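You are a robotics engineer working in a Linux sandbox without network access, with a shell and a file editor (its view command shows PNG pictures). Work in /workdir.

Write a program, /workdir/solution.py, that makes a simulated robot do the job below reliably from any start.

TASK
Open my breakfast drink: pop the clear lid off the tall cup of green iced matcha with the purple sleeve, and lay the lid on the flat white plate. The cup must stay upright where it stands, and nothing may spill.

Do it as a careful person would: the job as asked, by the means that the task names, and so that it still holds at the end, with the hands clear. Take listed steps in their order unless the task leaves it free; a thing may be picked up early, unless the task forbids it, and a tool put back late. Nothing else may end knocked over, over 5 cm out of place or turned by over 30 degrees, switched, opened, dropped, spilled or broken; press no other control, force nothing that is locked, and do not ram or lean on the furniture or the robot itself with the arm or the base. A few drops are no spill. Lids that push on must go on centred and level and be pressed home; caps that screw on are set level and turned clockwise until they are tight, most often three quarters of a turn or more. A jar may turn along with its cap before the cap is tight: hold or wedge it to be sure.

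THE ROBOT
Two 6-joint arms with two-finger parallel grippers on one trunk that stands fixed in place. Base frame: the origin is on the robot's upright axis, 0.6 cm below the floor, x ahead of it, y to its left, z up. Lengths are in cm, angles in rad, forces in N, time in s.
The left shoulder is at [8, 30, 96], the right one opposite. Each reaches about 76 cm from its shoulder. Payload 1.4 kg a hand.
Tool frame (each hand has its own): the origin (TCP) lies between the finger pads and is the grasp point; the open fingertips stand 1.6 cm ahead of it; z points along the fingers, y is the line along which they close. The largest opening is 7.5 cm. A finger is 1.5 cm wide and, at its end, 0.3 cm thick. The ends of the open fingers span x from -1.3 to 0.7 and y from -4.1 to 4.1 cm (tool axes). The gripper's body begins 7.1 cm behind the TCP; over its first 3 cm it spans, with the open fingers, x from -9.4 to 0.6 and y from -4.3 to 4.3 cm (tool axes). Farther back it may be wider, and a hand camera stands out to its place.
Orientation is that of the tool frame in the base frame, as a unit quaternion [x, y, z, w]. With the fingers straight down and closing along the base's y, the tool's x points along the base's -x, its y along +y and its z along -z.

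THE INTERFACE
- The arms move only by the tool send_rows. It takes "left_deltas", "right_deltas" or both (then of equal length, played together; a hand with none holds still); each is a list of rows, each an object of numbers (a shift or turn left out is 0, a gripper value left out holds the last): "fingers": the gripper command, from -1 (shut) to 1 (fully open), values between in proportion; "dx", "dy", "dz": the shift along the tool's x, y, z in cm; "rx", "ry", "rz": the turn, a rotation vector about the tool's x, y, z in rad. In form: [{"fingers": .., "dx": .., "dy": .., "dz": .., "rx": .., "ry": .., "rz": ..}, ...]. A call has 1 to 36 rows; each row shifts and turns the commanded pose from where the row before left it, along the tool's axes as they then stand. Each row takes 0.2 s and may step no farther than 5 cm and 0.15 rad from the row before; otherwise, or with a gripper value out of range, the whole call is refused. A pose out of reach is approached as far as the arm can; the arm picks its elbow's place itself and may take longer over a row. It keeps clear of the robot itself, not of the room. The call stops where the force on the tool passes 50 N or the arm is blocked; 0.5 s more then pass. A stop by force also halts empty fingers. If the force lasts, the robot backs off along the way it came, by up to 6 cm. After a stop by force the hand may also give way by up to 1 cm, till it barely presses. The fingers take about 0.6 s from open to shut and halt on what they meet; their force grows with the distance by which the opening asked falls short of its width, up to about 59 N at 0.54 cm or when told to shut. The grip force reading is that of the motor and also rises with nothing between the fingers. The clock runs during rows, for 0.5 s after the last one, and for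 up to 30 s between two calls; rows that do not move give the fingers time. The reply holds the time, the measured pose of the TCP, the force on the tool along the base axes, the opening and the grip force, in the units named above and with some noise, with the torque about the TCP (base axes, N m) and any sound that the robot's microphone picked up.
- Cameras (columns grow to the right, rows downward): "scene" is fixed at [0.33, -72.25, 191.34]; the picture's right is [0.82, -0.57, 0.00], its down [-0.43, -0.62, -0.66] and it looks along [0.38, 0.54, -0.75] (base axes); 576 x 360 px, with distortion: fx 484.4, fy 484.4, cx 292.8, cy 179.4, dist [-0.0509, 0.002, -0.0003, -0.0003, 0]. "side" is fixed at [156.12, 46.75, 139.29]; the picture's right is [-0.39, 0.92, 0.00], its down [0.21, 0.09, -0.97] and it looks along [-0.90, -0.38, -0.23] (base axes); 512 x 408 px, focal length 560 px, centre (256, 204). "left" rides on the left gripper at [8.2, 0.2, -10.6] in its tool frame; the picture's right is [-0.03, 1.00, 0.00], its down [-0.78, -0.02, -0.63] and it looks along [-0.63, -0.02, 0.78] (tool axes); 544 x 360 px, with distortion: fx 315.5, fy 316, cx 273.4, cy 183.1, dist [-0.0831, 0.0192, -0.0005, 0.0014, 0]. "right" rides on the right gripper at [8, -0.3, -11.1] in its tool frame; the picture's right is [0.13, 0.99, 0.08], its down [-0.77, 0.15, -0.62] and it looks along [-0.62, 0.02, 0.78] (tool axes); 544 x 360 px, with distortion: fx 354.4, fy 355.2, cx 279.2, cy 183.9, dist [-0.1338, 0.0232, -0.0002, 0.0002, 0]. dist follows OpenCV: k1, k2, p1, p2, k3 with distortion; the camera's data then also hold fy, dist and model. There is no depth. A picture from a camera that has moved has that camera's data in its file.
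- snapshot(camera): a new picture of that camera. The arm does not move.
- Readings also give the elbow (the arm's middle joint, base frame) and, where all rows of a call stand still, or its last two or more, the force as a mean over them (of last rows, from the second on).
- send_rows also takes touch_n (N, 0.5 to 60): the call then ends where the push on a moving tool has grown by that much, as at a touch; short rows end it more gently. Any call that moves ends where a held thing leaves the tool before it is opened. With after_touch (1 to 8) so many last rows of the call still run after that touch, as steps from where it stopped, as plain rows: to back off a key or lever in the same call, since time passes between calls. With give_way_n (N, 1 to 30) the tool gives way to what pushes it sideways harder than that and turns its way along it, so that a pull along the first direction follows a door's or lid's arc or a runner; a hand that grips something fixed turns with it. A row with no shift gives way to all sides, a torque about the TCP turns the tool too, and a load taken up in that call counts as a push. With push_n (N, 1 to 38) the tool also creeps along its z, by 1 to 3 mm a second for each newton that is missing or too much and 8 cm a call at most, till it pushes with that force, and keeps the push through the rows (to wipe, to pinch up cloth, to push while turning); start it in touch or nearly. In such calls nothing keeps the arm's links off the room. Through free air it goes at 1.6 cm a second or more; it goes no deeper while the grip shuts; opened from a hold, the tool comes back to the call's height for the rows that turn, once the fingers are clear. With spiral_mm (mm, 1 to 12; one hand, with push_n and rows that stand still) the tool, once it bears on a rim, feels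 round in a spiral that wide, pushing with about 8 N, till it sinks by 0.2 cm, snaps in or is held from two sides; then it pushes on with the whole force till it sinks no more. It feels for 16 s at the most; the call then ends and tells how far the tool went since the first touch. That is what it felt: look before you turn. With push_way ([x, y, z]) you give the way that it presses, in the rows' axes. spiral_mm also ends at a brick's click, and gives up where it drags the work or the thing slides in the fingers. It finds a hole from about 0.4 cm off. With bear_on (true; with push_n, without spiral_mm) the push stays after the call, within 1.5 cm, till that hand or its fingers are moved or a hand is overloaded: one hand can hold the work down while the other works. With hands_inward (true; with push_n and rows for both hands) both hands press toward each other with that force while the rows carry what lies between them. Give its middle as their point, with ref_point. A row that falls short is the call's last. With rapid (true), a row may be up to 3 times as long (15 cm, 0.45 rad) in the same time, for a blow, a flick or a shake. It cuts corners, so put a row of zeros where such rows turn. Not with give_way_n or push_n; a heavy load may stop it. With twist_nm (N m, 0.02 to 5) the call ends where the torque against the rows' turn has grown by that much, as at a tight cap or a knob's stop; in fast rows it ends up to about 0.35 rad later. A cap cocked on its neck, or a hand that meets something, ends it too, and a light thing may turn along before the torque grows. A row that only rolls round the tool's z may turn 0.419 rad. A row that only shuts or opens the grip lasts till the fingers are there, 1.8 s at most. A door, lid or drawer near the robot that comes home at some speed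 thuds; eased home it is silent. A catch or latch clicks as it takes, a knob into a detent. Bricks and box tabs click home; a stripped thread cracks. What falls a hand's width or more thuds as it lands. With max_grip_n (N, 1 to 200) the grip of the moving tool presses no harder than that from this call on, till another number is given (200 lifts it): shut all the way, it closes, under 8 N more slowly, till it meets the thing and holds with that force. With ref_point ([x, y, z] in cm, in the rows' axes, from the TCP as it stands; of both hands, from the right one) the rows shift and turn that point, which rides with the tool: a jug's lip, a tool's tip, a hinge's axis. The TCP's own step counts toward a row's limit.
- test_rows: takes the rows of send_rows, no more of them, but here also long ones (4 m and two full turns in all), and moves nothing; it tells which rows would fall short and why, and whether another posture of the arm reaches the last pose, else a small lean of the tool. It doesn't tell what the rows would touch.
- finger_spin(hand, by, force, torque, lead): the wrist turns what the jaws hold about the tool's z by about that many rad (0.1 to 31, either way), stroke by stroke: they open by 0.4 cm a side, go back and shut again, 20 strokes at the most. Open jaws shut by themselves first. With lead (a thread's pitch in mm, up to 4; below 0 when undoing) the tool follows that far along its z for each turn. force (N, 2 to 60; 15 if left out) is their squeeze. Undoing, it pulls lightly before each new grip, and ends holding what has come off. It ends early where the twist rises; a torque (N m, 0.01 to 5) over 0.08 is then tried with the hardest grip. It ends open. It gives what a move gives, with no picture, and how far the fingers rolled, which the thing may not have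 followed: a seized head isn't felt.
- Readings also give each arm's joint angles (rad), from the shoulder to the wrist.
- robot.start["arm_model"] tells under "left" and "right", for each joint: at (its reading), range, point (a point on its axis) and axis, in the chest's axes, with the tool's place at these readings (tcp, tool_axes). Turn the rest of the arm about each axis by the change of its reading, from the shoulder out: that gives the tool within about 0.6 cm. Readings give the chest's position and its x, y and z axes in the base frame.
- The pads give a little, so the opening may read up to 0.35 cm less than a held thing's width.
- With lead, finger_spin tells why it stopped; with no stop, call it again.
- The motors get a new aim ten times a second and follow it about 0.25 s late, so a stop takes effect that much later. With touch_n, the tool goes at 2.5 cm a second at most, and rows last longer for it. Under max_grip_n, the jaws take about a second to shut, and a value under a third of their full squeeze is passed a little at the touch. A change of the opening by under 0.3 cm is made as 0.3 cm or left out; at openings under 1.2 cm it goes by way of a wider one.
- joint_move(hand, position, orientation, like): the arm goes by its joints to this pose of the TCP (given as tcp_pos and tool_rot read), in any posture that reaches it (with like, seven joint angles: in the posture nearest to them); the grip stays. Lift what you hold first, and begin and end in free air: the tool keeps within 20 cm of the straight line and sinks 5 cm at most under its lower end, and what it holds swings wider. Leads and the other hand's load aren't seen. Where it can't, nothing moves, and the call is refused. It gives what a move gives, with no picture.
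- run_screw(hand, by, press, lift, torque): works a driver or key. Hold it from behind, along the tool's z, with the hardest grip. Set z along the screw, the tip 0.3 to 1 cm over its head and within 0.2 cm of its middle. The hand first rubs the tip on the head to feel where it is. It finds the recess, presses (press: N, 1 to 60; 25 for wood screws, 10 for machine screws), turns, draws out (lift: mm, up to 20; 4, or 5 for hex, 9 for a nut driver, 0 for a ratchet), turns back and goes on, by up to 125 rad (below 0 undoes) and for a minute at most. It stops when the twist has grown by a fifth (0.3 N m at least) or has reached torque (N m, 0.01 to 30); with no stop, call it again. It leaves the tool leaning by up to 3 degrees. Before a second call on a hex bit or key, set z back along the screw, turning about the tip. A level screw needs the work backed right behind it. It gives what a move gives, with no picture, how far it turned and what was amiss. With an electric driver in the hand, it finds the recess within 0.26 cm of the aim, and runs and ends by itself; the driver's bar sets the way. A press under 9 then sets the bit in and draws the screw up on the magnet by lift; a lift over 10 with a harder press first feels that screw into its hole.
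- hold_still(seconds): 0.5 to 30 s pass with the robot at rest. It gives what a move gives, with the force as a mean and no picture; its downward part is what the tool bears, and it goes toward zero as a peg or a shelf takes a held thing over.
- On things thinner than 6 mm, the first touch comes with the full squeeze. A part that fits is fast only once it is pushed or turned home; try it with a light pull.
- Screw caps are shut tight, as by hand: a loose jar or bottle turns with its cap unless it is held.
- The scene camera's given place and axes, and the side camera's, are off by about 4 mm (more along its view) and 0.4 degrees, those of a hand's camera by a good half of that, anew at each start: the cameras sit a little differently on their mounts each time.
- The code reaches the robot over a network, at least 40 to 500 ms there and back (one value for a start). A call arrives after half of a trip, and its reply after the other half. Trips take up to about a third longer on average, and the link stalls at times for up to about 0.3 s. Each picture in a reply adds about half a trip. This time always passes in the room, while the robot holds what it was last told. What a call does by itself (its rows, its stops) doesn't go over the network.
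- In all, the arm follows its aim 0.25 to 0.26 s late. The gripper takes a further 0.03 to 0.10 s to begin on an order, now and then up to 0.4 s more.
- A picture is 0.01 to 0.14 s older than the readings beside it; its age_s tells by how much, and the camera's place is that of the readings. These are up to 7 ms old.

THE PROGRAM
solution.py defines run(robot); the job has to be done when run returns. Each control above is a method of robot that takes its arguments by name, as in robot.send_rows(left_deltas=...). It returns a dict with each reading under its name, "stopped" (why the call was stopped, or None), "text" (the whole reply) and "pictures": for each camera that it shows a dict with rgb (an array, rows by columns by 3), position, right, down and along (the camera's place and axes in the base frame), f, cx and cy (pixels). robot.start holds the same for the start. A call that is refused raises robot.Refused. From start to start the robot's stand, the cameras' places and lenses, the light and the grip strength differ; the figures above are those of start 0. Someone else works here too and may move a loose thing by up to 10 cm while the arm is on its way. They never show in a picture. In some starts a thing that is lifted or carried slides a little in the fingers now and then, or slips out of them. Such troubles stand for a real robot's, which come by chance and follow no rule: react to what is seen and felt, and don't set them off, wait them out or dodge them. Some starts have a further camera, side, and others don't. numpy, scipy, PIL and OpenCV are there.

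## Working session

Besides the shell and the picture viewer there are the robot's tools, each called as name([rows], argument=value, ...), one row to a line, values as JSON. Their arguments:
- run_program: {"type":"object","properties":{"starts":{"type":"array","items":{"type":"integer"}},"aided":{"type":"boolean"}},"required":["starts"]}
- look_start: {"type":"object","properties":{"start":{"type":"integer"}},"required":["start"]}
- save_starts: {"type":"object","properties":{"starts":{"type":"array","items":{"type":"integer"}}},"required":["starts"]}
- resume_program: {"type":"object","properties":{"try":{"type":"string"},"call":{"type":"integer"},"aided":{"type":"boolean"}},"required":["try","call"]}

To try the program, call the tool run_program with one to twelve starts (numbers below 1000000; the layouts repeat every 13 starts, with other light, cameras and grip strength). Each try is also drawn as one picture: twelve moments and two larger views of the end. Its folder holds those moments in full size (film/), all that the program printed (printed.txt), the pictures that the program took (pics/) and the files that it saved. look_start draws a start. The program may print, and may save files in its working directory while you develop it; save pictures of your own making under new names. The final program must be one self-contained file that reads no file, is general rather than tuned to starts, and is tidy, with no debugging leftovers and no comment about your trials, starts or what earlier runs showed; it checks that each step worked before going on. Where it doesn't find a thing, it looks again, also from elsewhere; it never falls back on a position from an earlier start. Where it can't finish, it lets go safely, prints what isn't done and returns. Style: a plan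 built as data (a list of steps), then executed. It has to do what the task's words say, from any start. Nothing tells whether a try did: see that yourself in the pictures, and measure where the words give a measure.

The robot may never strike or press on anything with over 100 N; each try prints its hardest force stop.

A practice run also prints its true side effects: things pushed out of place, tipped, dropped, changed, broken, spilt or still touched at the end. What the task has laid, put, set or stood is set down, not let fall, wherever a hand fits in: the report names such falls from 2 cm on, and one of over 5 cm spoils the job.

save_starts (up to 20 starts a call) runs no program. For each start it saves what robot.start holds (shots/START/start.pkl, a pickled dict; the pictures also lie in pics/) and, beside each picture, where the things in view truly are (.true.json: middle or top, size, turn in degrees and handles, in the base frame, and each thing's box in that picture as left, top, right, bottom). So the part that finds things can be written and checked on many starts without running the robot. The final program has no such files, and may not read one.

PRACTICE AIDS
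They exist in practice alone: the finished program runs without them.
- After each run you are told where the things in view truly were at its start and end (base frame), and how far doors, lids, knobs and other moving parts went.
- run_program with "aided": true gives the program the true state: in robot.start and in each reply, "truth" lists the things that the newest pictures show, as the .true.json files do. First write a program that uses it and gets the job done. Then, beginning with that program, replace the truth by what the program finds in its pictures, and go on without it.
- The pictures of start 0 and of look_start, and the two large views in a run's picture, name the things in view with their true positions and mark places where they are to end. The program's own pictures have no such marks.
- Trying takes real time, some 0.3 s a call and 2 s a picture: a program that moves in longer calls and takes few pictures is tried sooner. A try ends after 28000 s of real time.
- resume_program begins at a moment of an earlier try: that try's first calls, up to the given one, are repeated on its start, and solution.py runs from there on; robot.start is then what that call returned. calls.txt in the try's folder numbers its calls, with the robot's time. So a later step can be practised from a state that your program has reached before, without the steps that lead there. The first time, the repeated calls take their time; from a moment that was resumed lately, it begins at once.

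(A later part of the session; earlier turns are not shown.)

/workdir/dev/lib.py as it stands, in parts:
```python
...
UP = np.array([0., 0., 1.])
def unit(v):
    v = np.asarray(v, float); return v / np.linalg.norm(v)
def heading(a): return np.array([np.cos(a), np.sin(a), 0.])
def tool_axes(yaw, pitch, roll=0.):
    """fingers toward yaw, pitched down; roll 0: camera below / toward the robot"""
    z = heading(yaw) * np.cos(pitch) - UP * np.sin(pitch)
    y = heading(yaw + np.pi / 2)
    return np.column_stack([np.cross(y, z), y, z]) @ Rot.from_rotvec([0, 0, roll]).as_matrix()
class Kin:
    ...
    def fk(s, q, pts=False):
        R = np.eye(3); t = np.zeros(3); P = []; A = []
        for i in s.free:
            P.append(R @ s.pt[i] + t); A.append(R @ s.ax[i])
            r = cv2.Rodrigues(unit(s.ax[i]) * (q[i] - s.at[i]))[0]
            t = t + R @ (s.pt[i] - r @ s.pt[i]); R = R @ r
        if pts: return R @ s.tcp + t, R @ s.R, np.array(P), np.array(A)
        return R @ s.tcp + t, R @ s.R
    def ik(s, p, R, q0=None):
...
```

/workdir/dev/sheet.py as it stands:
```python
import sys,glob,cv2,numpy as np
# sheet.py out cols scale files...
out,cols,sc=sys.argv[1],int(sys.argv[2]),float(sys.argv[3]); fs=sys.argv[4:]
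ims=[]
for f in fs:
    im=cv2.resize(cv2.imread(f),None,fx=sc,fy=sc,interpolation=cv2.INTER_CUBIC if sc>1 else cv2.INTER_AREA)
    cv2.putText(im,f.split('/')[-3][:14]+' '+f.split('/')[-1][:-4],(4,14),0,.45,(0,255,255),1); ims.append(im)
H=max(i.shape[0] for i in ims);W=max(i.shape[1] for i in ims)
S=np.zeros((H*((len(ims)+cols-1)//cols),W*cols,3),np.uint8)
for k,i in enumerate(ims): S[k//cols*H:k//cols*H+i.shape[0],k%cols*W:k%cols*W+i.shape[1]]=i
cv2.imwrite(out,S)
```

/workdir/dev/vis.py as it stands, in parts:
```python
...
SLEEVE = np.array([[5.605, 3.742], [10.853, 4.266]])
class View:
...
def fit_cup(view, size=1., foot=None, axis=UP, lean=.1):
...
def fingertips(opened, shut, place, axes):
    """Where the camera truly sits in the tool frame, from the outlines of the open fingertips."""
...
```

View /workdir/v/a.png

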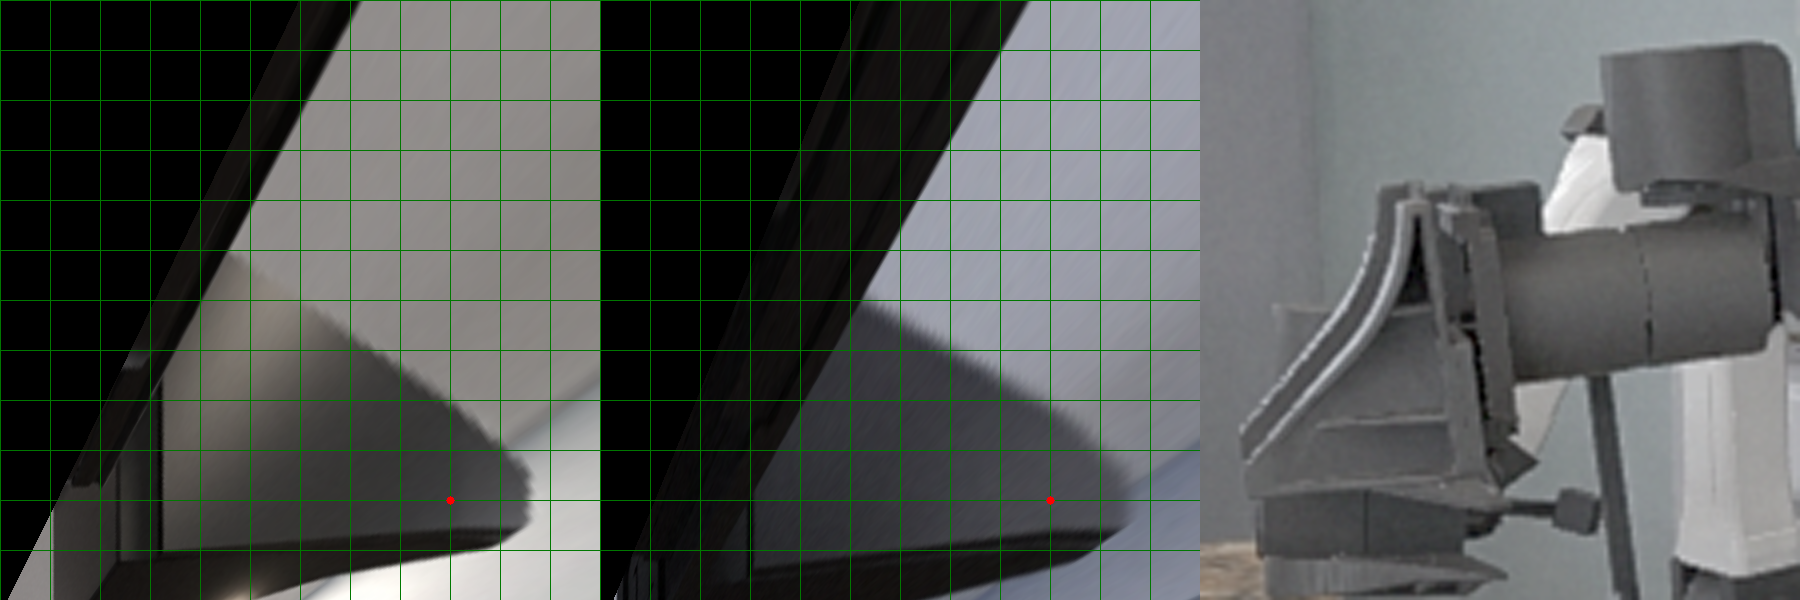

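```bash
cd /workdir/dev; cat > arm2.py <<'E'
KP = np.array([80, 80, 80, 10, 10, 10.])
MID = SLEEVE[:, 0].mean()
LOG = []
def truth(r): return {t['name']: t for t in r.get('truth', [])}
def opening(w): return float(np.clip(w / 3.75 - 1, -1, 1))
def tshow(r):
    T = truth(r)
    return ' '.join(f"{n}:{T[k]['centre']} t{T[k]['tilt']}" for n, k in (('cup', 'iced matcha cup'), ('lid', 'sip lid')) if k in T)
class Arm:
    def __init__(s, robot, side):
        s.robot = robot; s.side = side; s.kin = Kin(robot.start, side); s.offs = np.zeros(7); s.views = []; s.cup = None
        s.read(robot.start); s.cq = s.q.copy()
        v = View(robot.start['pictures'][side]); p, R = s.kin.fk(s.q)
        s.co = R.T @ (v.o - p); s.cA = R.T @ v.R
    def read(s, r):
        n = s.side
        s.q = s.kin.ik(np.array(r[n + '_tcp_pos'], float), Rot.from_quat(r[n + '_tool_rot']).as_matrix(), r[n + '_joint angles'])[0]
        s.F = np.array(r[n + '_ft_force']); s.w = r[n + '_gripper_width']; s.gf = r[n + '_grip_force']; s.last = r
    def pose(s, q=None): return s.kin.fk((s.q if q is None else q) + s.offs)
    def solve(s, p, R):
        q, e = s.kin.ik(p, R, s.q + s.offs)
        if e > .1: print('UNREACHABLE', s.side, e)
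        return q - s.offs
    def rows(s, qs, fingers=None):
        out = []; p0, R0 = s.kin.fk(s.cq)
        for q in qs:
            p, R = s.kin.fk(q)
            row = dict(zip(['dx', 'dy', 'dz', 'rx', 'ry', 'rz'], map(float, np.r_[R0.T @ (p - p0), Rot.from_matrix(R0.T @ R).as_rotvec()])))
            if fingers is not None: row['fingers'] = opening(fingers)
            out.append(row); p0, R0 = p, R; s.cq = q
        return out
    def send(s, qs, fingers=None, tag='', **kw):
        rows = s.rows(qs, fingers)
        for i in range(0, len(rows), 36):
            s.read(s.robot.send_rows(**{s.side + '_deltas': rows[i:i + 36]}, **kw))
        s.log(tag)
    def log(s, tag):
        r = s.last; p, R = s.pose(); cp, cR = s.pose(s.cq)
        LOG.append(dict(side=s.side, tag=tag, cq=s.cq, q=s.q, r={k: v for k, v in r.items() if k != 'pictures'})); pickle.dump(LOG, open('log.pkl', 'wb'))
        ex = [l for l in r['text'].split('\n') if not l.startswith(('left_', 'right_', 'time', 'chest')) and 'joints allow' not in l]
        if tag or ex or r['stopped']: print(f"{r['time']:.1f} {s.side[0]} {tag} p{p} err{p - cp} F{s.F} w{s.w} g{s.gf} {r['stopped'] or ''}", ex or '')
    def swing(s, p, R, **kw):
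        q1 = s.solve(p, R); cp, cR = s.pose(s.cq)
        n = int(np.ceil(max(np.linalg.norm(p - cp) / 3.5, Rot.from_matrix(cR.T @ R).magnitude() / .12, 1)))
        s.send(np.linspace(s.cq, q1, n + 1)[1:], **kw)
    def line(s, p, R, step=1., fix=0, tol=.1, **kw):
        p0, R0 = s.pose(); bias = s.cq - s.q
        rv = Rot.from_matrix(R @ R0.T).as_rotvec(); n = int(np.ceil(max(np.linalg.norm(p - p0) / step, np.linalg.norm(rv) / .1, 1)))
        qs = [s.solve(p0 + (p - p0) * i / n, Rot.from_rotvec(rv * i / n).as_matrix() @ R0) for i in range(1, n + 1)]
        s.send([q + bias for q in qs], **kw)
        for i in range(fix):
            print('      miss', p - s.pose()[0], (qs[-1] - s.q)[s.kin.free] * 100, 'bias', (s.cq - s.q)[s.kin.free] * 100)
            if np.linalg.norm(p - s.pose()[0]) < tol: break
            s.send([s.cq + qs[-1] - s.q])
    def calib(s):
        s.send([s.cq], 0); a = View(s.robot.snapshot(camera=s.side)['pictures'][s.side])
        s.send([s.cq], 7.5); b = View(s.robot.snapshot(camera=s.side)['pictures'][s.side])
        s.co = fingertips(b, a, s.co, s.cA)[0]
    def view_pose(s, target, yaw, pitch, roll, D, off=.12):
        R = tool_axes(yaw, pitch, roll); ray = unit(s.cA[:, 2] - off * s.cA[:, 1])
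        return target - R @ (D * ray + s.co), R
    def look(s, size, learn=True):
        r = s.robot.snapshot(camera=s.side); v = View(r['pictures'][s.side]); p, R = s.pose(); v.o = p + R @ s.co; v.R = R @ s.cA
        f = fit_cup(v, size) if learn else fit_cup(v, size, s.foot, lean=.01)
        if f is None: print('no cup', tshow(r)); return
        mid = R.T @ (f['mid'] - p)
        if learn:
            s.views.append((s.q, mid, R.T @ f['axis']))
            def res(x):
                dq = np.zeros(7); dq[s.kin.free] = x[:6]; o = []
                for q, m, a in s.views:
                    p, R = s.kin.fk(q + dq); o += [(p + R @ m - x[6:]) / .15, (R @ a)[:2] / .01]
                return np.r_[np.concatenate(o), x[:6] / [.01, .01, .01, .06, .06, .06]]
            x = least_squares(res, np.r_[s.offs[s.kin.free], f['mid']], loss='soft_l1', f_scale=2).x; s.offs[s.kin.free] = x[:6]
        p, R = s.pose(); s.foot = p + R @ mid - MID * size * UP
        d = p - s.foot; yaw = np.arctan2(R[1, 2], R[0, 2])
        print(f"   look {s.side[0]} foot{s.foot} lean{np.degrees(f['axis'][:2]).round(1)} seen{f['seen'].round(1)} back {-d @ heading(yaw):.2f} lat {d @ heading(yaw + np.pi / 2):.2f} h {d[2]:.2f} pitch {-np.degrees(np.arcsin(R[2, 2])):.1f}", np.degrees(s.offs[4:]).round(1) if learn else '', tshow(r))
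    def at(s, yaw, back, h, pitch, roll): return s.foot + UP * h - back * heading(yaw), tool_axes(yaw, pitch, roll)
    def strain(s, F, point):
        p, R, P, A = s.kin.fk(s.q + s.offs, True); dq = np.zeros(7)
        dq[s.kin.free] = np.cross(A, point - P) @ F / 100 / KP
        return dq
E
cat > e3.py <<'E'
def run(robot):
    T = truth(robot.start); c = T['iced matcha cup']; size = c['size'][2] / 15
    cup = np.array(c['centre']) + UP * .7
    L, R = Arm(robot, 'left'), Arm(robot, 'right')
    for A in (L, R):
        p, Rt = A.pose()
        if p[2] < 99: A.line(np.r_[p[:2], 99], Rt, 4)
        A.swing(np.array([40, 30 if A is L else -33, 120.]), tool_axes(0, 0.1)); A.calib()
    b = np.arctan2(cup[1] - 30, cup[0] - 6) - .1; a = b + 1.5; H = np.pi / 2; ph = np.radians(22)
    L.swing(*L.view_pose(cup, b, .3, -H, 30)); L.look(size)
    L.swing(*L.view_pose(cup, b, .3, H, 30)); L.look(size)
    L.swing(*L.at(b, 12, 14.8 * size, 0, H), fingers=3); L.look(size)
    R.swing(*R.view_pose(cup, a, .4, -H, 30)); R.look(size)
    R.swing(*R.view_pose(cup, a, .8, 0, 28)); R.look(size)
    R.swing(*R.at(a, 9, 8, ph, 0)); R.look(size)
    R.line(*R.at(a, 5.5, 6, ph, 0), fix=3, tag='near'); R.look(size, 0)
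    R.line(*R.at(a, 2.85, 6, ph, 0), .5, fix=3, tag='in'); R.look(size, 0)
    R.send([R.cq], 0, max_grip_n=15, tag='grip'); R.look(size, 0); robot.snapshot(camera='side')
    L.look(size, 0)
    L.line(*L.at(b, 8, 14.7 * size, 0, H), fix=2, tag='near'); L.look(size, 0)
    L.line(*L.at(b, 1.6 + 4.68 * size, 14.7 * size, 0, H), .5, fix=3, tag='in'); L.look(size, 0)
    L.send([L.cq], 1.6); L.send([L.cq], 0, max_grip_n=20, tag='pinch'); L.look(size, 0)
    robot.snapshot(camera='side'); robot.snapshot(camera='scene')
    dl = L.strain(UP, L.foot - 5 * heading(b)); dr = R.strain(-UP, R.foot - 3 * heading(b))
    R.send([R.cq + R.strain(-UP, R.foot) * k for k in (1, 2, 3)], tag='press')
    for i in range(8):
        r = robot.send_rows(left_deltas=L.rows([L.cq + dl * k * .5 for k in (1, 2, 3, 4)]), right_deltas=R.rows([R.cq + dr * k * .5 for k in (1, 2, 3, 4)]))
        L.read(r); R.read(r); L.log(f'pull{2 * i + 2}'); R.log('press'); R.look(size, 0)
        if r['stopped'] or L.pose()[0][2] - L.foot[2] > 17.5: break
    robot.snapshot(camera='side'); L.look(size, 0)
E
cat lib.py vis.py arm2.py e3.py > ../solution.py
```

```text
(no output)
```

run_program(starts=[13], aided=true)

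```text
start 13: the program ran to its end; ended at 82 s after 63 calls; force stops 1, the hardest at 64 N; side effects: drink is still touched; picture: runs/007_start13/film.png
truly, at the start (base frame, cm): iced matcha cup middle [62.8, -18.2, 99.5], turned 86.0 degrees; cutlery drawer middle [57.8, -13.4, 74.7], slid to 0.0 (shut 0.0, open 38.0); side plate middle [57.5, 7.2, 92.9], turned 86.0 degrees; towel drawer middle [61.7, 43.5, 74.7], slid to 0.0 (shut 0.0, open 38.0); sip lid middle [62.8, -18.2, 107.3], turned 86.0 degrees
truly, at the end (base frame, cm): iced matcha cup middle [62.8, -18.1, 99.5], turned 79.0 degrees; sip lid middle [60.1, -30.4, 92.9], turned -36.0 degrees; cutlery drawer middle [57.8, -13.4, 74.7], slid to 0.0 (shut 0.0, open 38.0); paper straw middle [81.2, -10.4, 92.2], turned -151.0 degrees; chia pudding cup middle [70.6, -43.8, 95.7], turned 101.0 degrees; pudding lid middle [70.6, -43.8, 99.3], turned 101.0 degrees; glass vase middle [85.5, -26.3, 104.0], turned 38.0 degrees; side plate middle [57.5, 7.2, 92.9], turned 86.0 degrees; teaspoon middle [84.3, -41.9, 92.6], turned 153.0 degrees; flower food bottle middle [93.3, -9.4, 96.6], turned 155.0 degrees; green cap middle [93.3, -9.4, 101.0], turned 155.0 degrees; cereal bowl middle [59.8, -58.4, 95.6], turned 82.0 degrees; strawberry middle [89.5, -53.3, 94.4], turned 176.0 degrees
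truly, parts that move: cutlery drawer slides from 0 (shut) to 380 (open) mm: 0 at the start, 0 to 0 on the way, 0 at the end; towel drawer slides from 0 (shut) to 380 (open) mm: 0 at the start, 0 to 0 on the way, 0 at the end
] F[-1.5 -1.4  4. ] w7.07 g9.3  
72.4 l pull2 p[ 58.28 -13.99 107.42] err[ 0.18  0.14 -2.12] F[-1.4  1.7 -1.5] w0.99 g20.6  
72.4 r press p[ 63.37 -19.26  97.19] err[2.28 0.23 5.57] F[-0.7 -1.   6.6] w7.01 g14.0  
   look r foot[ 68.43 -14.21  92.17] lean[-2.8 -1. ] seen[0.9 0.1 0.  0.1] back 7.12 lat -0.74 h 5.02 pitch 22.5  cup:[62.9, -18.2, 99.5] t0 lid:[62.9, -18.3, 107.3] t1
74.5 l pull4 p[ 58.29 -13.96 107.56] err[ 0.44 -0.06 -4.95] F[-3.1  2.2 -5.2] w0.99 g21.2  
74.5 r press p[ 63.3  -19.31  97.15] err[3.26 0.47 7.47] F[-4.6 -1.   7.1] w7.01 g14.0  
   look r foot[ 68.94 -13.87  92.37] lean[-3.8 -2.5] seen[0.9 0.  0.1 0.1] back 7.82 lat -0.68 h 4.77 pitch 22.7  cup:[62.9, -18.2, 99.5] t0 lid:[62.9, -18.3, 107.3] t1
76.6 l pull6 p[ 58.34 -13.93 107.66] err[ 0.88 -0.4  -7.8 ] F[-4.7  4.2 -6. ] w0.99 g20.6  
76.6 r press p[ 63.18 -19.3   97.04] err[4.3  0.77 9.22] F[-2.1 -1.3 10.8] w7.01 g14.5  
   look r foot[ 68.7  -13.67  92.26] lean[-4.  -2.1] seen[1.  0.  0.1 0.2] back 7.83 lat -0.90 h 4.78 pitch 23.0  cup:[62.9, -18.2, 99.5] t1 lid:[62.9, -18.3, 107.3] t1
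78.8 l pull8 p[ 58.35 -13.89 107.75] err[  1.41  -0.84 -10.62] F[-3.3  4.8 -5.6] w0.99 g20.5  
78.8 r press p[ 63.14 -19.3   96.95] err[ 5.51  1.07 10.9 ] F[ 1.6 -1.  13.8] w7.01 g13.4  
   look r foot[ 68.99 -13.56  92.13] lean[-2.5 -1.5] seen[0.9 0.  0.1 0.1] back 8.16 lat -0.78 h 4.82 pitch 23.2  cup:[62.8, -18.2, 99.5] t1 lid:[62.9, -18.3, 107.3] t1
81.1 l pull10 p[ 57.47 -12.96 116.32] err[ 1.18 -0.51 -4.9 ] F[ 0.7 -0.2  1.4] w0.0 g0.1 stopped in row 4 (right hand): the force on the tool passed its limit at 64 N (the readings are from after the stop); the commanded pose is now the measured one ['heard: pop', 'stops so far: 1, the hardest at 64 N', 'stopped in row 4 (right hand): the force on the tool passed its limit at 64 N (the readings are from after the stop); the commanded pose is now the measured one']
81.1 r press p[ 62.62 -19.6   94.97] err[ 6.33  1.08 10.61] F[4.1 0.9 0.9] w6.18 g0.0 stopped in row 4 (right hand): the force on the tool passed its limit at 64 N (the readings are from after the stop); the commanded pose is now the measured one ['heard: pop', 'stops so far: 1, the hardest at 64 N', 'stopped in row 4 (right hand): the force on the tool passed its limit at 64 N (the readings are from after the stop); the commanded pose is now the measured one']
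no cup cup:[62.8, -18.1, 99.5] t0 lid:[65.8, -29.2, 98.9] t145
no cup cup:[62.8, -18.1, 99.5] t0 lid:[60.1, -30.4, 92.9] t180
```

```bash
cd /workdir; head -45 runs/007_start13/printed.txt | cut -c1-210 | sed 's/cup:\[62.8, -18.2, 99.5\] t0 lid:\[62.8, -18.2, 107.3\] t0/=/'; ls runs/007_start13/pics/*.png | grep -v 000_ | xargs -n1 basename | tr '\n' ' '; python3 dev/sheet.py v/a.png 3 1 $(ls runs/007_start13/pics/*.png | grep -v 000_ | sed -n '6,7p;9,11p;13,16p')
```

```text
   look l foot[ 62.65 -18.31  92.08] lean[-0.8  0.8] seen[1.  1.  0.9 1. ] back 13.93 lat -8.17 h 11.81 pitch 18.9 [1. 0. 0.] =
   look l foot[ 62.74 -18.28  92.11] lean[-0.1 -0.2] seen[1.  0.7 0.9 1. ] back 13.54 lat 8.17 h 12.18 pitch 16.8 [ 1.1 -0.4 -0. ] =
   look l foot[ 62.64 -18.21  92.21] lean[-0.1  0.6] seen[1.  1.  0.8 0.5] back 11.78 lat -0.33 h 15.34 pitch -0.1 [ 1.3 -0.5 -0.1] =
UNREACHABLE right 0.18392282697816423
   look r foot[ 64.71 -17.    91.36] lean[ 5.6 -0.7] seen[1.  0.9 0.9 0.8] back 17.14 lat -4.76 h 15.86 pitch 19.4 [-4.6 -2.  -0.8] =
   look r foot[ 65.6  -17.85  91.58] lean[ 0.6 -0.7] seen[1.  1.  0.9 0.9] back 15.82 lat 1.25 h 16.45 pitch 45.2 [-5.9 -0.1  0.8] =
   look r foot[ 65.53 -17.48  91.21] lean[-3.7 -1.9] seen[0.5 1.  0.8 0.8] back 9.11 lat 0.00 h 8.02 pitch 22.4 [-5.6 -0.9 -0.6] =
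42.1 r near p[ 60.83 -21.23  96.72] err[-0.35 -0.1  -0.11] F[-6.1 -0.3 -0.5] w7.49 g0.1  
      miss [0.48 0.23 0.49] [ 0.74  0.36 -1.45 -0.87  1.44  0.65] bias [ 0.2   0.9  -1.19 -0.69  0.34  1.09]
      miss [-0.06  0.12 -0.1 ] [ 0.35 -0.15  0.53 -0.36  0.53 -0.01] bias [ 0.55  0.75 -0.66 -1.05  0.87  1.08]
      miss [-0.06 -0.14 -0.11] [-0.21 -0.13  0.48 -0.11  0.06 -0.38] bias [ 0.34  0.61 -0.18 -1.16  0.92  0.7 ]
   look r foot[ 65.48 -17.34  91.27] lean[-2.7 -2.3] seen[0.8 1.  0.8 1. ] back 5.43 lat -0.11 h 6.06 pitch 21.9  =
47.5 r in p[ 63.36 -19.46  97.36] err[-0.09 -0.28  0.31] F[-6.  -0.7 -0.4] w7.49 g0.0  
      miss [-0.06  0.29 -0.09] [ 0.5   0.36 -0.83  1.35  0.15  0.68] bias [ 0.66  0.84 -0.45 -0.03  0.99  1.11]
      miss [-0.03 -0.02 -0.04] [-0.14  0.17 -0.38  0.72 -0.56 -0.52] bias [ 0.52  1.01 -0.83  0.69  0.43  0.59]
   look r foot[ 69.42 -13.84  92.86] lean[-5.9 -4.6] seen[1.  0.  0.  0.1] back 8.08 lat -0.21 h 4.45 pitch 21.9  =
50.3 r grip p[ 63.39 -19.18  97.34] err[ 0.01 -0.29  0.38] F[-4.3 -0.3 -0.9] w7.1 g9.8  
   look r foot[ 69.63 -13.6   92.94] lean[-5.6 -4.6] seen[1.  0.1 0.2 0.1] back 8.36 lat -0.34 h 4.40 pitch 22.0  =
   look l foot[ 62.72 -18.34  92.13] lean[ 0.4 -0.2] seen[0.8 0.  0.8 0.5] back 11.93 lat -0.30 h 15.42 pitch -0.1  =
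53.5 l near p[ 57.13 -12.32 106.58] err[-0.16  0.06  0.48] F[-7.6  6.2  0.6] w3.04 g0.1  
      miss [ 0.04 -0.27  0.25] [ 0.39  0.22 -1.92  2.1   0.54  0.1 ] bias [ 0.17  1.08 -0.81  0.6   1.03  0.4 ]
      miss [-0.05 -0.12  0.07] [ 0.1   0.07 -0.18 -0.09 -0.33 -0.22] bias [ 0.26  1.15 -0.99  0.51  0.7   0.18]
   look l foot[ 62.57 -18.53  92.16] lean[ 0.5 -0.1] seen[0.8 0.  0.9 0.9] back 8.00 lat 0.34 h 14.76 pitch 0.0  =
57.6 l in p[ 58.13 -13.91 106.97] err[-0.11  0.29  0.62] F[-5.7  4.5 -0.1] w3.04 g0.1  
      miss [ 0.08 -0.1  -0.12] [ 0.    0.53 -0.73  0.5  -0.11 -0.13] bias [ 0.21  1.65 -1.2   0.46  0.05 -0.22]
      miss [-0.04  0.04  0.09] [-0.04 -0.47  0.16  0.61 -0.15 -0.13] bias [ 0.17  1.18 -1.04  1.08 -0.1  -0.35]
      miss [-0.06  0.03  0.23] [ 0.21 -0.38  0.06 -0.    0.73 -0.16] bias [ 0.38  0.8  -0.98  1.08  0.62 -0.5 ]
   look l foot[ 62.82 -19.05  91.78] lean[ 1.6 -3.2] seen[0.6 0.3 0.8 0.9] back 6.78 lat 0.19 h 14.84 pitch 0.2  =
68.1 l pinch p[ 58.27 -14.   107.33] err[0.05 0.24 0.78] F[-1.4  1.7 -0.3] w1.02 g21.2  
   look l foot[ 62.6  -18.55  92.28] lean[ 0.6 -0.3] seen[0.8 0.1 1.  1. ] back 6.28 lat 0.08 h 15.05 pitch -1.0  cup:[62.9, -18.2, 99.5] t1 lid:[62.9, -18.3, 107.3] t1
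70.8 r press p[ 63.38 -19.24  97.24] err[ 1.35 -0.03  3.6 ] F[-1.5 -1.4  4. ] w7.07 g9.3  
72.4 l pull2 p[ 58.28 -13.99 107.42] err[ 0.18  0.14 -2.12] F[-1.4  1.7 -1.5] w0.99 g20.6  
72.4 r press p[ 63.37 -19.26  97.19] err[2.28 0.23 5.57] F[-0.7 -1.   6.6] w7.01 g14.0  
   look r foot[ 68.43 -14.21  92.17] lean[-2.8 -1. ] seen[0.9 0.1 0.  0.1] back 7.12 lat -0.74 h 5.02 pitch 22.5  cup:[62.9, -18.2, 99.5] t0 lid:[62.9, -18.3, 107.3] t1
74.5 l pull4 p[ 58.29 -13.96 107.56] err[ 0.44 -0.06 -4.95] F[-3.1  2.2 -5.2] w0.99 g21.2  
74.5 r press p[ 63.3  -19.31  97.15] err[3.26 0.47 7.47] F[-4.6 -1.   7.1] w7.01 g14.0  
   look r foot[ 68.94 -13.87  92.37] lean[-3.8 -2.5] seen[0.9 0.  0.1 0.1] back 7.82 lat -0.68 h 4.77 pitch 22.7  cup:[62.9, -18.2, 99.5] t0 lid:[62.9, -18.3, 107.3] t1
76.6 l pull6 p[ 58.34 -13.93 107.66] err[ 0.88 -0.4  -7.8 ] F[-4.7  4.2 -6. ] w0.99 g20.6  
76.6 r press p[ 63.18 -19.3   97.04] err[4.3  0.77 9.22] F[-2.1 -1.3 10.8] w7.01 g14.5  
   look r foot[ 68.7  -13.67  92.26] lean[-4.  -2.1] seen[1.  0.  0.1 0.2] back 7.83 lat -0.90 h 4.78 pitch 23.0  cup:[62.9, -18.2, 99.5] t1 lid:[62.9, -18.3, 107.3] t1
78.8 l pull8 p[ 58.35 -13.89 107.75] err[  1.41  -0.84 -10.62] F[-3.3  4.8 -5.6] w0.99 g20.5  
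78.8 r press p[ 63.14 -19.3   96.95] err[ 5.51  1.07 10.9 ] F[ 1.6 -1.  13.8] w7.01 g13.4  
   look r foot[ 68.99 -13.56  92.13] lean[-2.5 -1.5] seen[0.9 0.  0.1 0.1] back 8.16 lat -0.78 h 4.82 pitch 23.2  cup:[62.8, -18.2, 99.5] t1 lid:[62.9, -18.3, 107.3] t1
81.1 l pull10 p[ 57.47 -12.96 116.32] err[ 1.18 -0.51 -4.9 ] F[ 0.7 -0.2  1.4] w0.0 g0.1 stopped in row 4 (right hand): the force on the tool passed its limit at 64 N (the readings are from after the stop); the
81.1 r press p[ 62.62 -19.6   94.97] err[ 6.33  1.08 10.61] F[4.1 0.9 0.9] w6.18 g0.0 stopped in row 4 (right hand): the force on the tool passed its limit at 64 N (the readings are from after the stop); the co
005_left.png 007_left.png 012_right.png 014_right.png 017_left.png 020_left.png 022_left.png 025_right.png 027_right.png 030_right.png 036_right.png 039_right.png 042_right.png 043_side.png 044_left.png 049_left.png 055_left.png 059_left.png 060_side.png 061_scene.png 064_right.png 067_right.png 069_right.png 071_right.png 074_right.png 075_side.png 076_left.png 
```

View /workdir/v/a.png

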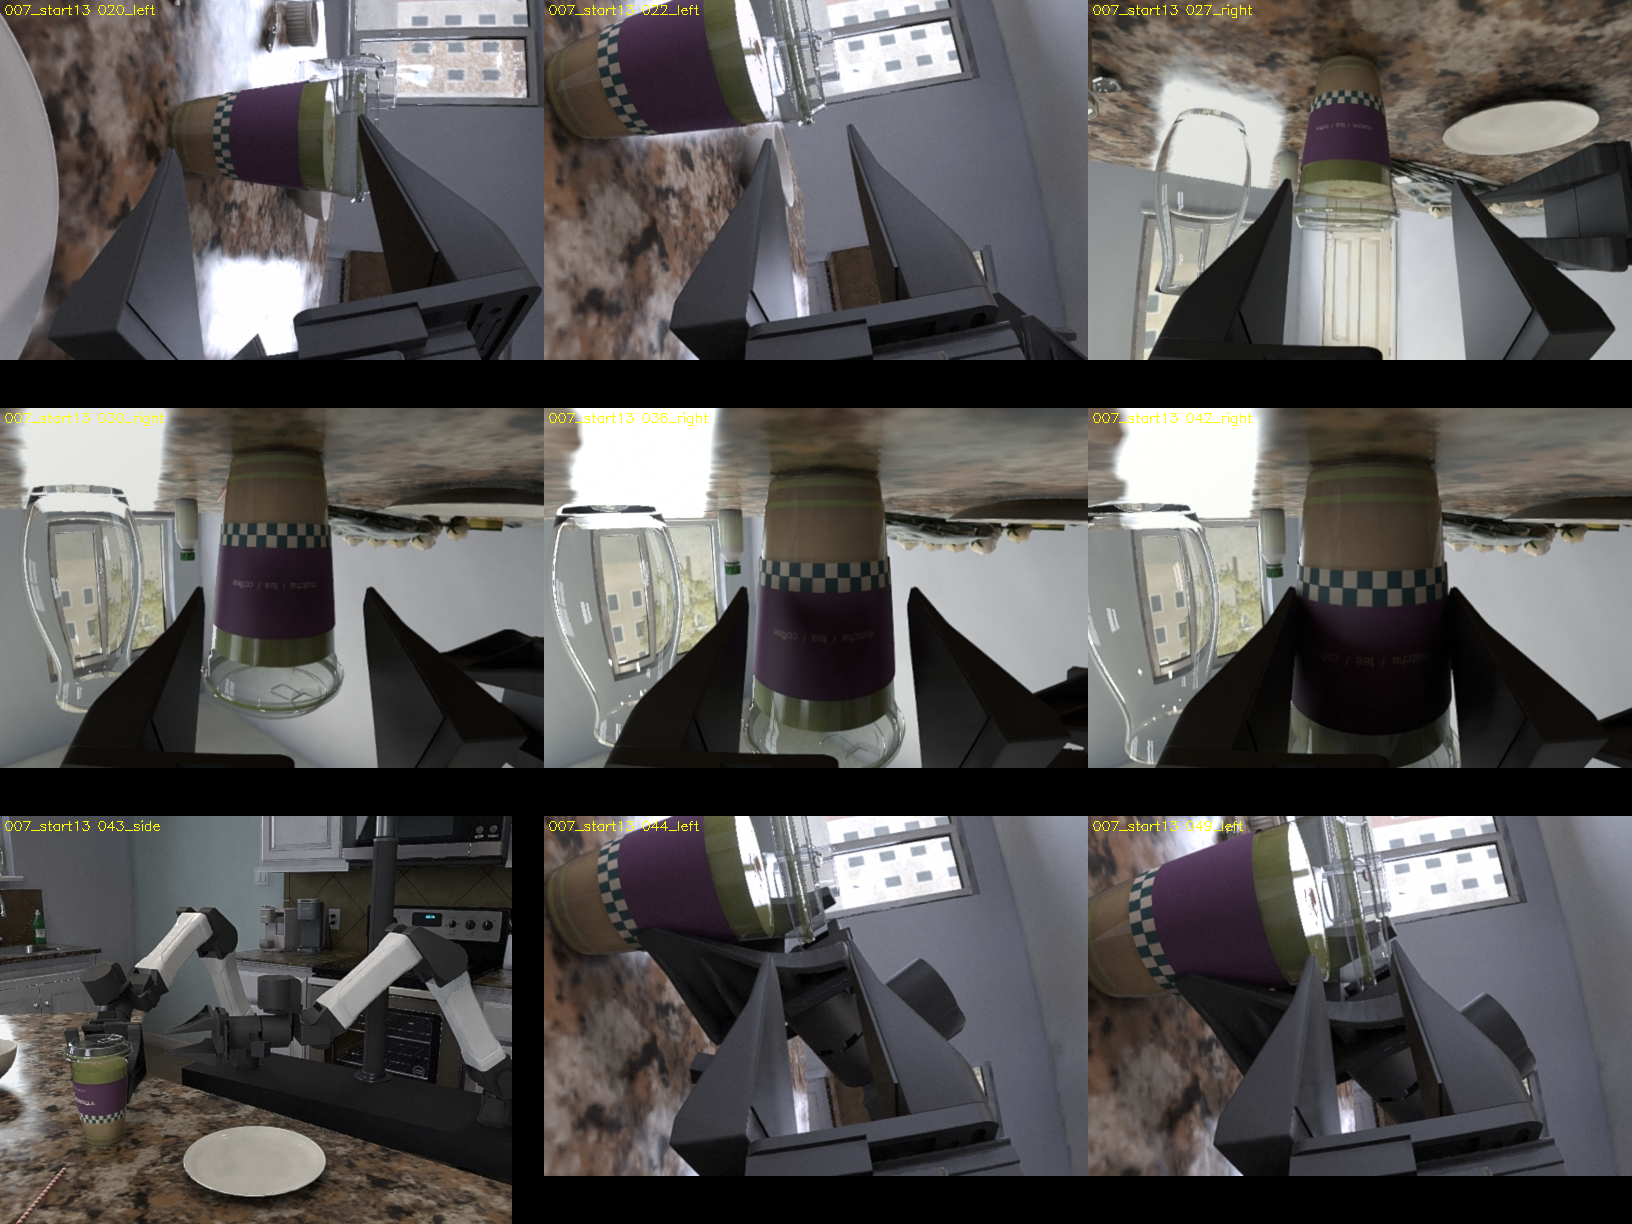

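```bash
cd /workdir/dev; python3 - <<'E'
s=open('e3.py').read()
s=s.replace('np.radians(22)','np.radians(20)').replace('max_grip_n=15','max_grip_n=30').replace('max_grip_n=20','max_grip_n=45')
s=s.replace("tag='in'); R.look(size, 0)","tag='in')").replace("tag='grip'); R.look(size, 0); robot.snapshot(camera='side')","tag='grip')")
s=s[:s.index("    R.send([R.cq + R.strain")]+'''    R.send([R.cq + R.strain(-UP, R.foot) * k for k in (.5, 1)], tag='press')
    for i in range(16):
        r = robot.send_rows(left_deltas=L.rows([L.cq + dl * k * .5 for k in (1, 2)]), right_deltas=R.rows([R.cq + dr * k * .4 for k in (1, 2)]))
        L.read(r); R.read(r); L.log(f'pull{i + 1}'); R.log('press')
        if i > 4: print(tshow(robot.snapshot(camera='left')))
        if r['stopped'] or L.pose()[0][2] - L.foot[2] > 17.5: break
    for c in ('side', 'left', 'right'): print(tshow(robot.snapshot(camera=c)))
'''
open('e3.py','w').write(s)
s=open('arm2.py').read()
s=s.replace("            print('      miss'","            0 and print('      miss'").replace("and 'joints allow' not in l]","and 'joints allow' not in l and l != r['stopped']]")
open('arm2.py','w').write(s)
E
cat lib.py vis.py arm2.py e3.py > ../solution.py
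```

```text
(no output)
```

run_program(starts=[13], aided=true)

```text
start 13: the program ran to its end; ended at 80 s after 61 calls; force stops 0; side effects: drink is still touched; drink/cap is still touched; picture: runs/008_start13/film.png
truly, at the start (base frame, cm): iced matcha cup middle [62.8, -18.2, 99.5], turned 86.0 degrees; cutlery drawer middle [57.8, -13.4, 74.7], slid to 0.0 (shut 0.0, open 38.0); side plate middle [57.5, 7.2, 92.9], turned 86.0 degrees; towel drawer middle [61.7, 43.5, 74.7], slid to 0.0 (shut 0.0, open 38.0); sip lid middle [62.8, -18.2, 107.3], turned 86.0 degrees
truly, at the end (base frame, cm): iced matcha cup middle [62.8, -18.1, 99.5], turned 86.0 degrees; sip lid middle [61.7, -17.6, 118.4], turned 87.0 degrees; paper straw middle [81.2, -10.4, 92.2], turned -151.0 degrees; cutlery drawer middle [57.8, -13.4, 74.7], slid to 0.0 (shut 0.0, open 38.0); glass vase middle [85.5, -26.3, 104.0], turned 38.0 degrees; pudding lid middle [70.6, -43.8, 99.3], turned 101.0 degrees; chia pudding cup middle [70.6, -43.8, 95.7], turned 101.0 degrees; side plate middle [57.5, 7.2, 92.9], turned 86.0 degrees; teaspoon middle [84.3, -41.9, 92.6], turned 153.0 degrees; flower food bottle middle [93.3, -9.4, 96.6], turned 155.0 degrees; green cap middle [93.3, -9.4, 101.0], turned 155.0 degrees; cereal bowl middle [59.8, -58.4, 95.6], turned 82.0 degrees; strawberry middle [89.5, -53.3, 94.4], turned 176.0 degrees
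truly, parts that move: cutlery drawer slides from 0 (shut) to 380 (open) mm: 0 at the start, 0 to 0 on the way, 0 at the end; towel drawer slides from 0 (shut) to 380 (open) mm: 0 at the start, 0 to 0 on the way, 0 at the end
back 6.35 lat 0.06 h 14.65 pitch 0.1  cup:[62.8, -18.2, 99.5] t0 lid:[62.8, -18.2, 107.3] t0
63.6 l pinch p[ 58.26 -14.33 107.39] err[0.09 0.41 1.23] F[-3.7  1.6  2. ] w1.09 g37.5  
   look l foot[ 62.51 -18.83  92.26] lean[ 1.1 -0.8] seen[0.8 0.2 0.9 1. ] back 6.18 lat 0.08 h 15.13 pitch -1.0  cup:[62.9, -18.3, 99.5] t1 lid:[63.0, -18.3, 107.3] t1
66.1 r press p[ 63.37 -19.23  97.27] err[ 0.38 -0.29  1.27] F[ 0.3 -0.5  1.4] w6.91 g30.2  
67.3 l pull1 p[ 58.26 -14.33 107.44] err[ 0.13  0.38 -0.22] F[-3.4  3.4  0.1] w1.06 g34.7  
67.3 r press p[ 63.36 -19.24  97.25] err[ 0.63 -0.22  2.  ] F[-0.9 -0.9  2.3] w6.91 g30.0  
68.5 l pull2 p[ 58.26 -14.31 107.54] err[ 0.2   0.34 -1.61] F[-2.9  4.2 -3. ] w1.06 g34.9  
68.5 r press p[ 63.35 -19.24  97.23] err[ 0.89 -0.14  2.72] F[-0.6 -2.   3.8] w6.88 g28.2  
69.6 l pull3 p[ 58.28 -14.3  107.58] err[ 0.33  0.25 -3.05] F[-0.7  3.2 -0.7] w1.06 g34.1  
69.6 r press p[ 63.34 -19.25  97.22] err[ 1.16 -0.07  3.45] F[ 0.3 -2.5  6. ] w6.88 g27.5  
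70.8 l pull4 p[ 58.3  -14.27 107.65] err[ 0.49  0.15 -4.47] F[-1.   1.6 -1.1] w1.06 g34.7  
70.8 r press p[ 63.34 -19.28  97.16] err[ 1.46 -0.01  4.11] F[-0.1 -2.3  7.6] w6.88 g27.9  
72.0 l pull5 p[ 58.3  -14.26 107.75] err[ 0.67 -0.01 -5.84] F[ 3.9 -1.8 -2.5] w1.02 g33.8  
72.0 r press p[ 63.32 -19.27  97.18] err[1.75 0.08 4.85] F[-0.2 -2.1  5.7] w6.88 g27.3  
73.2 l pull6 p[ 58.32 -14.24 107.8 ] err[ 0.89 -0.18 -7.26] F[-1.1  1.2 -4. ] w1.02 g34.4  
73.2 r press p[ 63.31 -19.28  97.14] err[2.06 0.15 5.52] F[ 0.  -2.2  9.9] w6.88 g27.4  
cup:[62.9, -18.3, 99.5] t1 lid:[63.0, -18.4, 107.3] t1
74.8 l pull7 p[ 58.34 -14.21 107.82] err[ 1.15 -0.38 -8.7 ] F[-2.6  3.3 -3.2] w1.02 g34.1  
74.8 r press p[ 63.33 -19.3   97.12] err[2.41 0.22 6.21] F[-3.2 -2.2  6.8] w6.88 g27.5  
cup:[62.9, -18.3, 99.5] t1 lid:[63.0, -18.4, 107.3] t1
76.4 l pull8 p[ 58.34 -14.2  107.89] err[  1.43  -0.63 -10.08] F[-2.4  2.9 -5.1] w1.02 g33.8  
76.4 r press p[ 63.32 -19.3   97.11] err[2.75 0.31 6.89] F[-3.9 -2.   7.1] w6.88 g27.0  
cup:[62.9, -18.3, 99.5] t1 lid:[63.0, -18.4, 107.3] t1
78.5 l pull9 p[ 57.02 -13.31 118.3 ] err[ 0.41 -0.03 -1.11] F[-1.2  2.  -0.7] w0.67 g53.7  ['heard: pop']
78.5 r press p[ 63.3  -19.2   97.05] err[3.09 0.5  7.52] F[-5.1 -2.1  8.2] w6.85 g27.6  ['heard: pop']
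cup:[62.8, -18.1, 99.5] t0 lid:[61.7, -17.6, 118.4] t7
cup:[62.8, -18.1, 99.5] t0 lid:[61.7, -17.6, 118.4] t7
cup:[62.8, -18.1, 99.5] t0 lid:[61.7, -17.6, 118.4] t7
cup:[62.8, -18.1, 99.5] t0 lid:[61.7, -17.6, 118.4] t7
```

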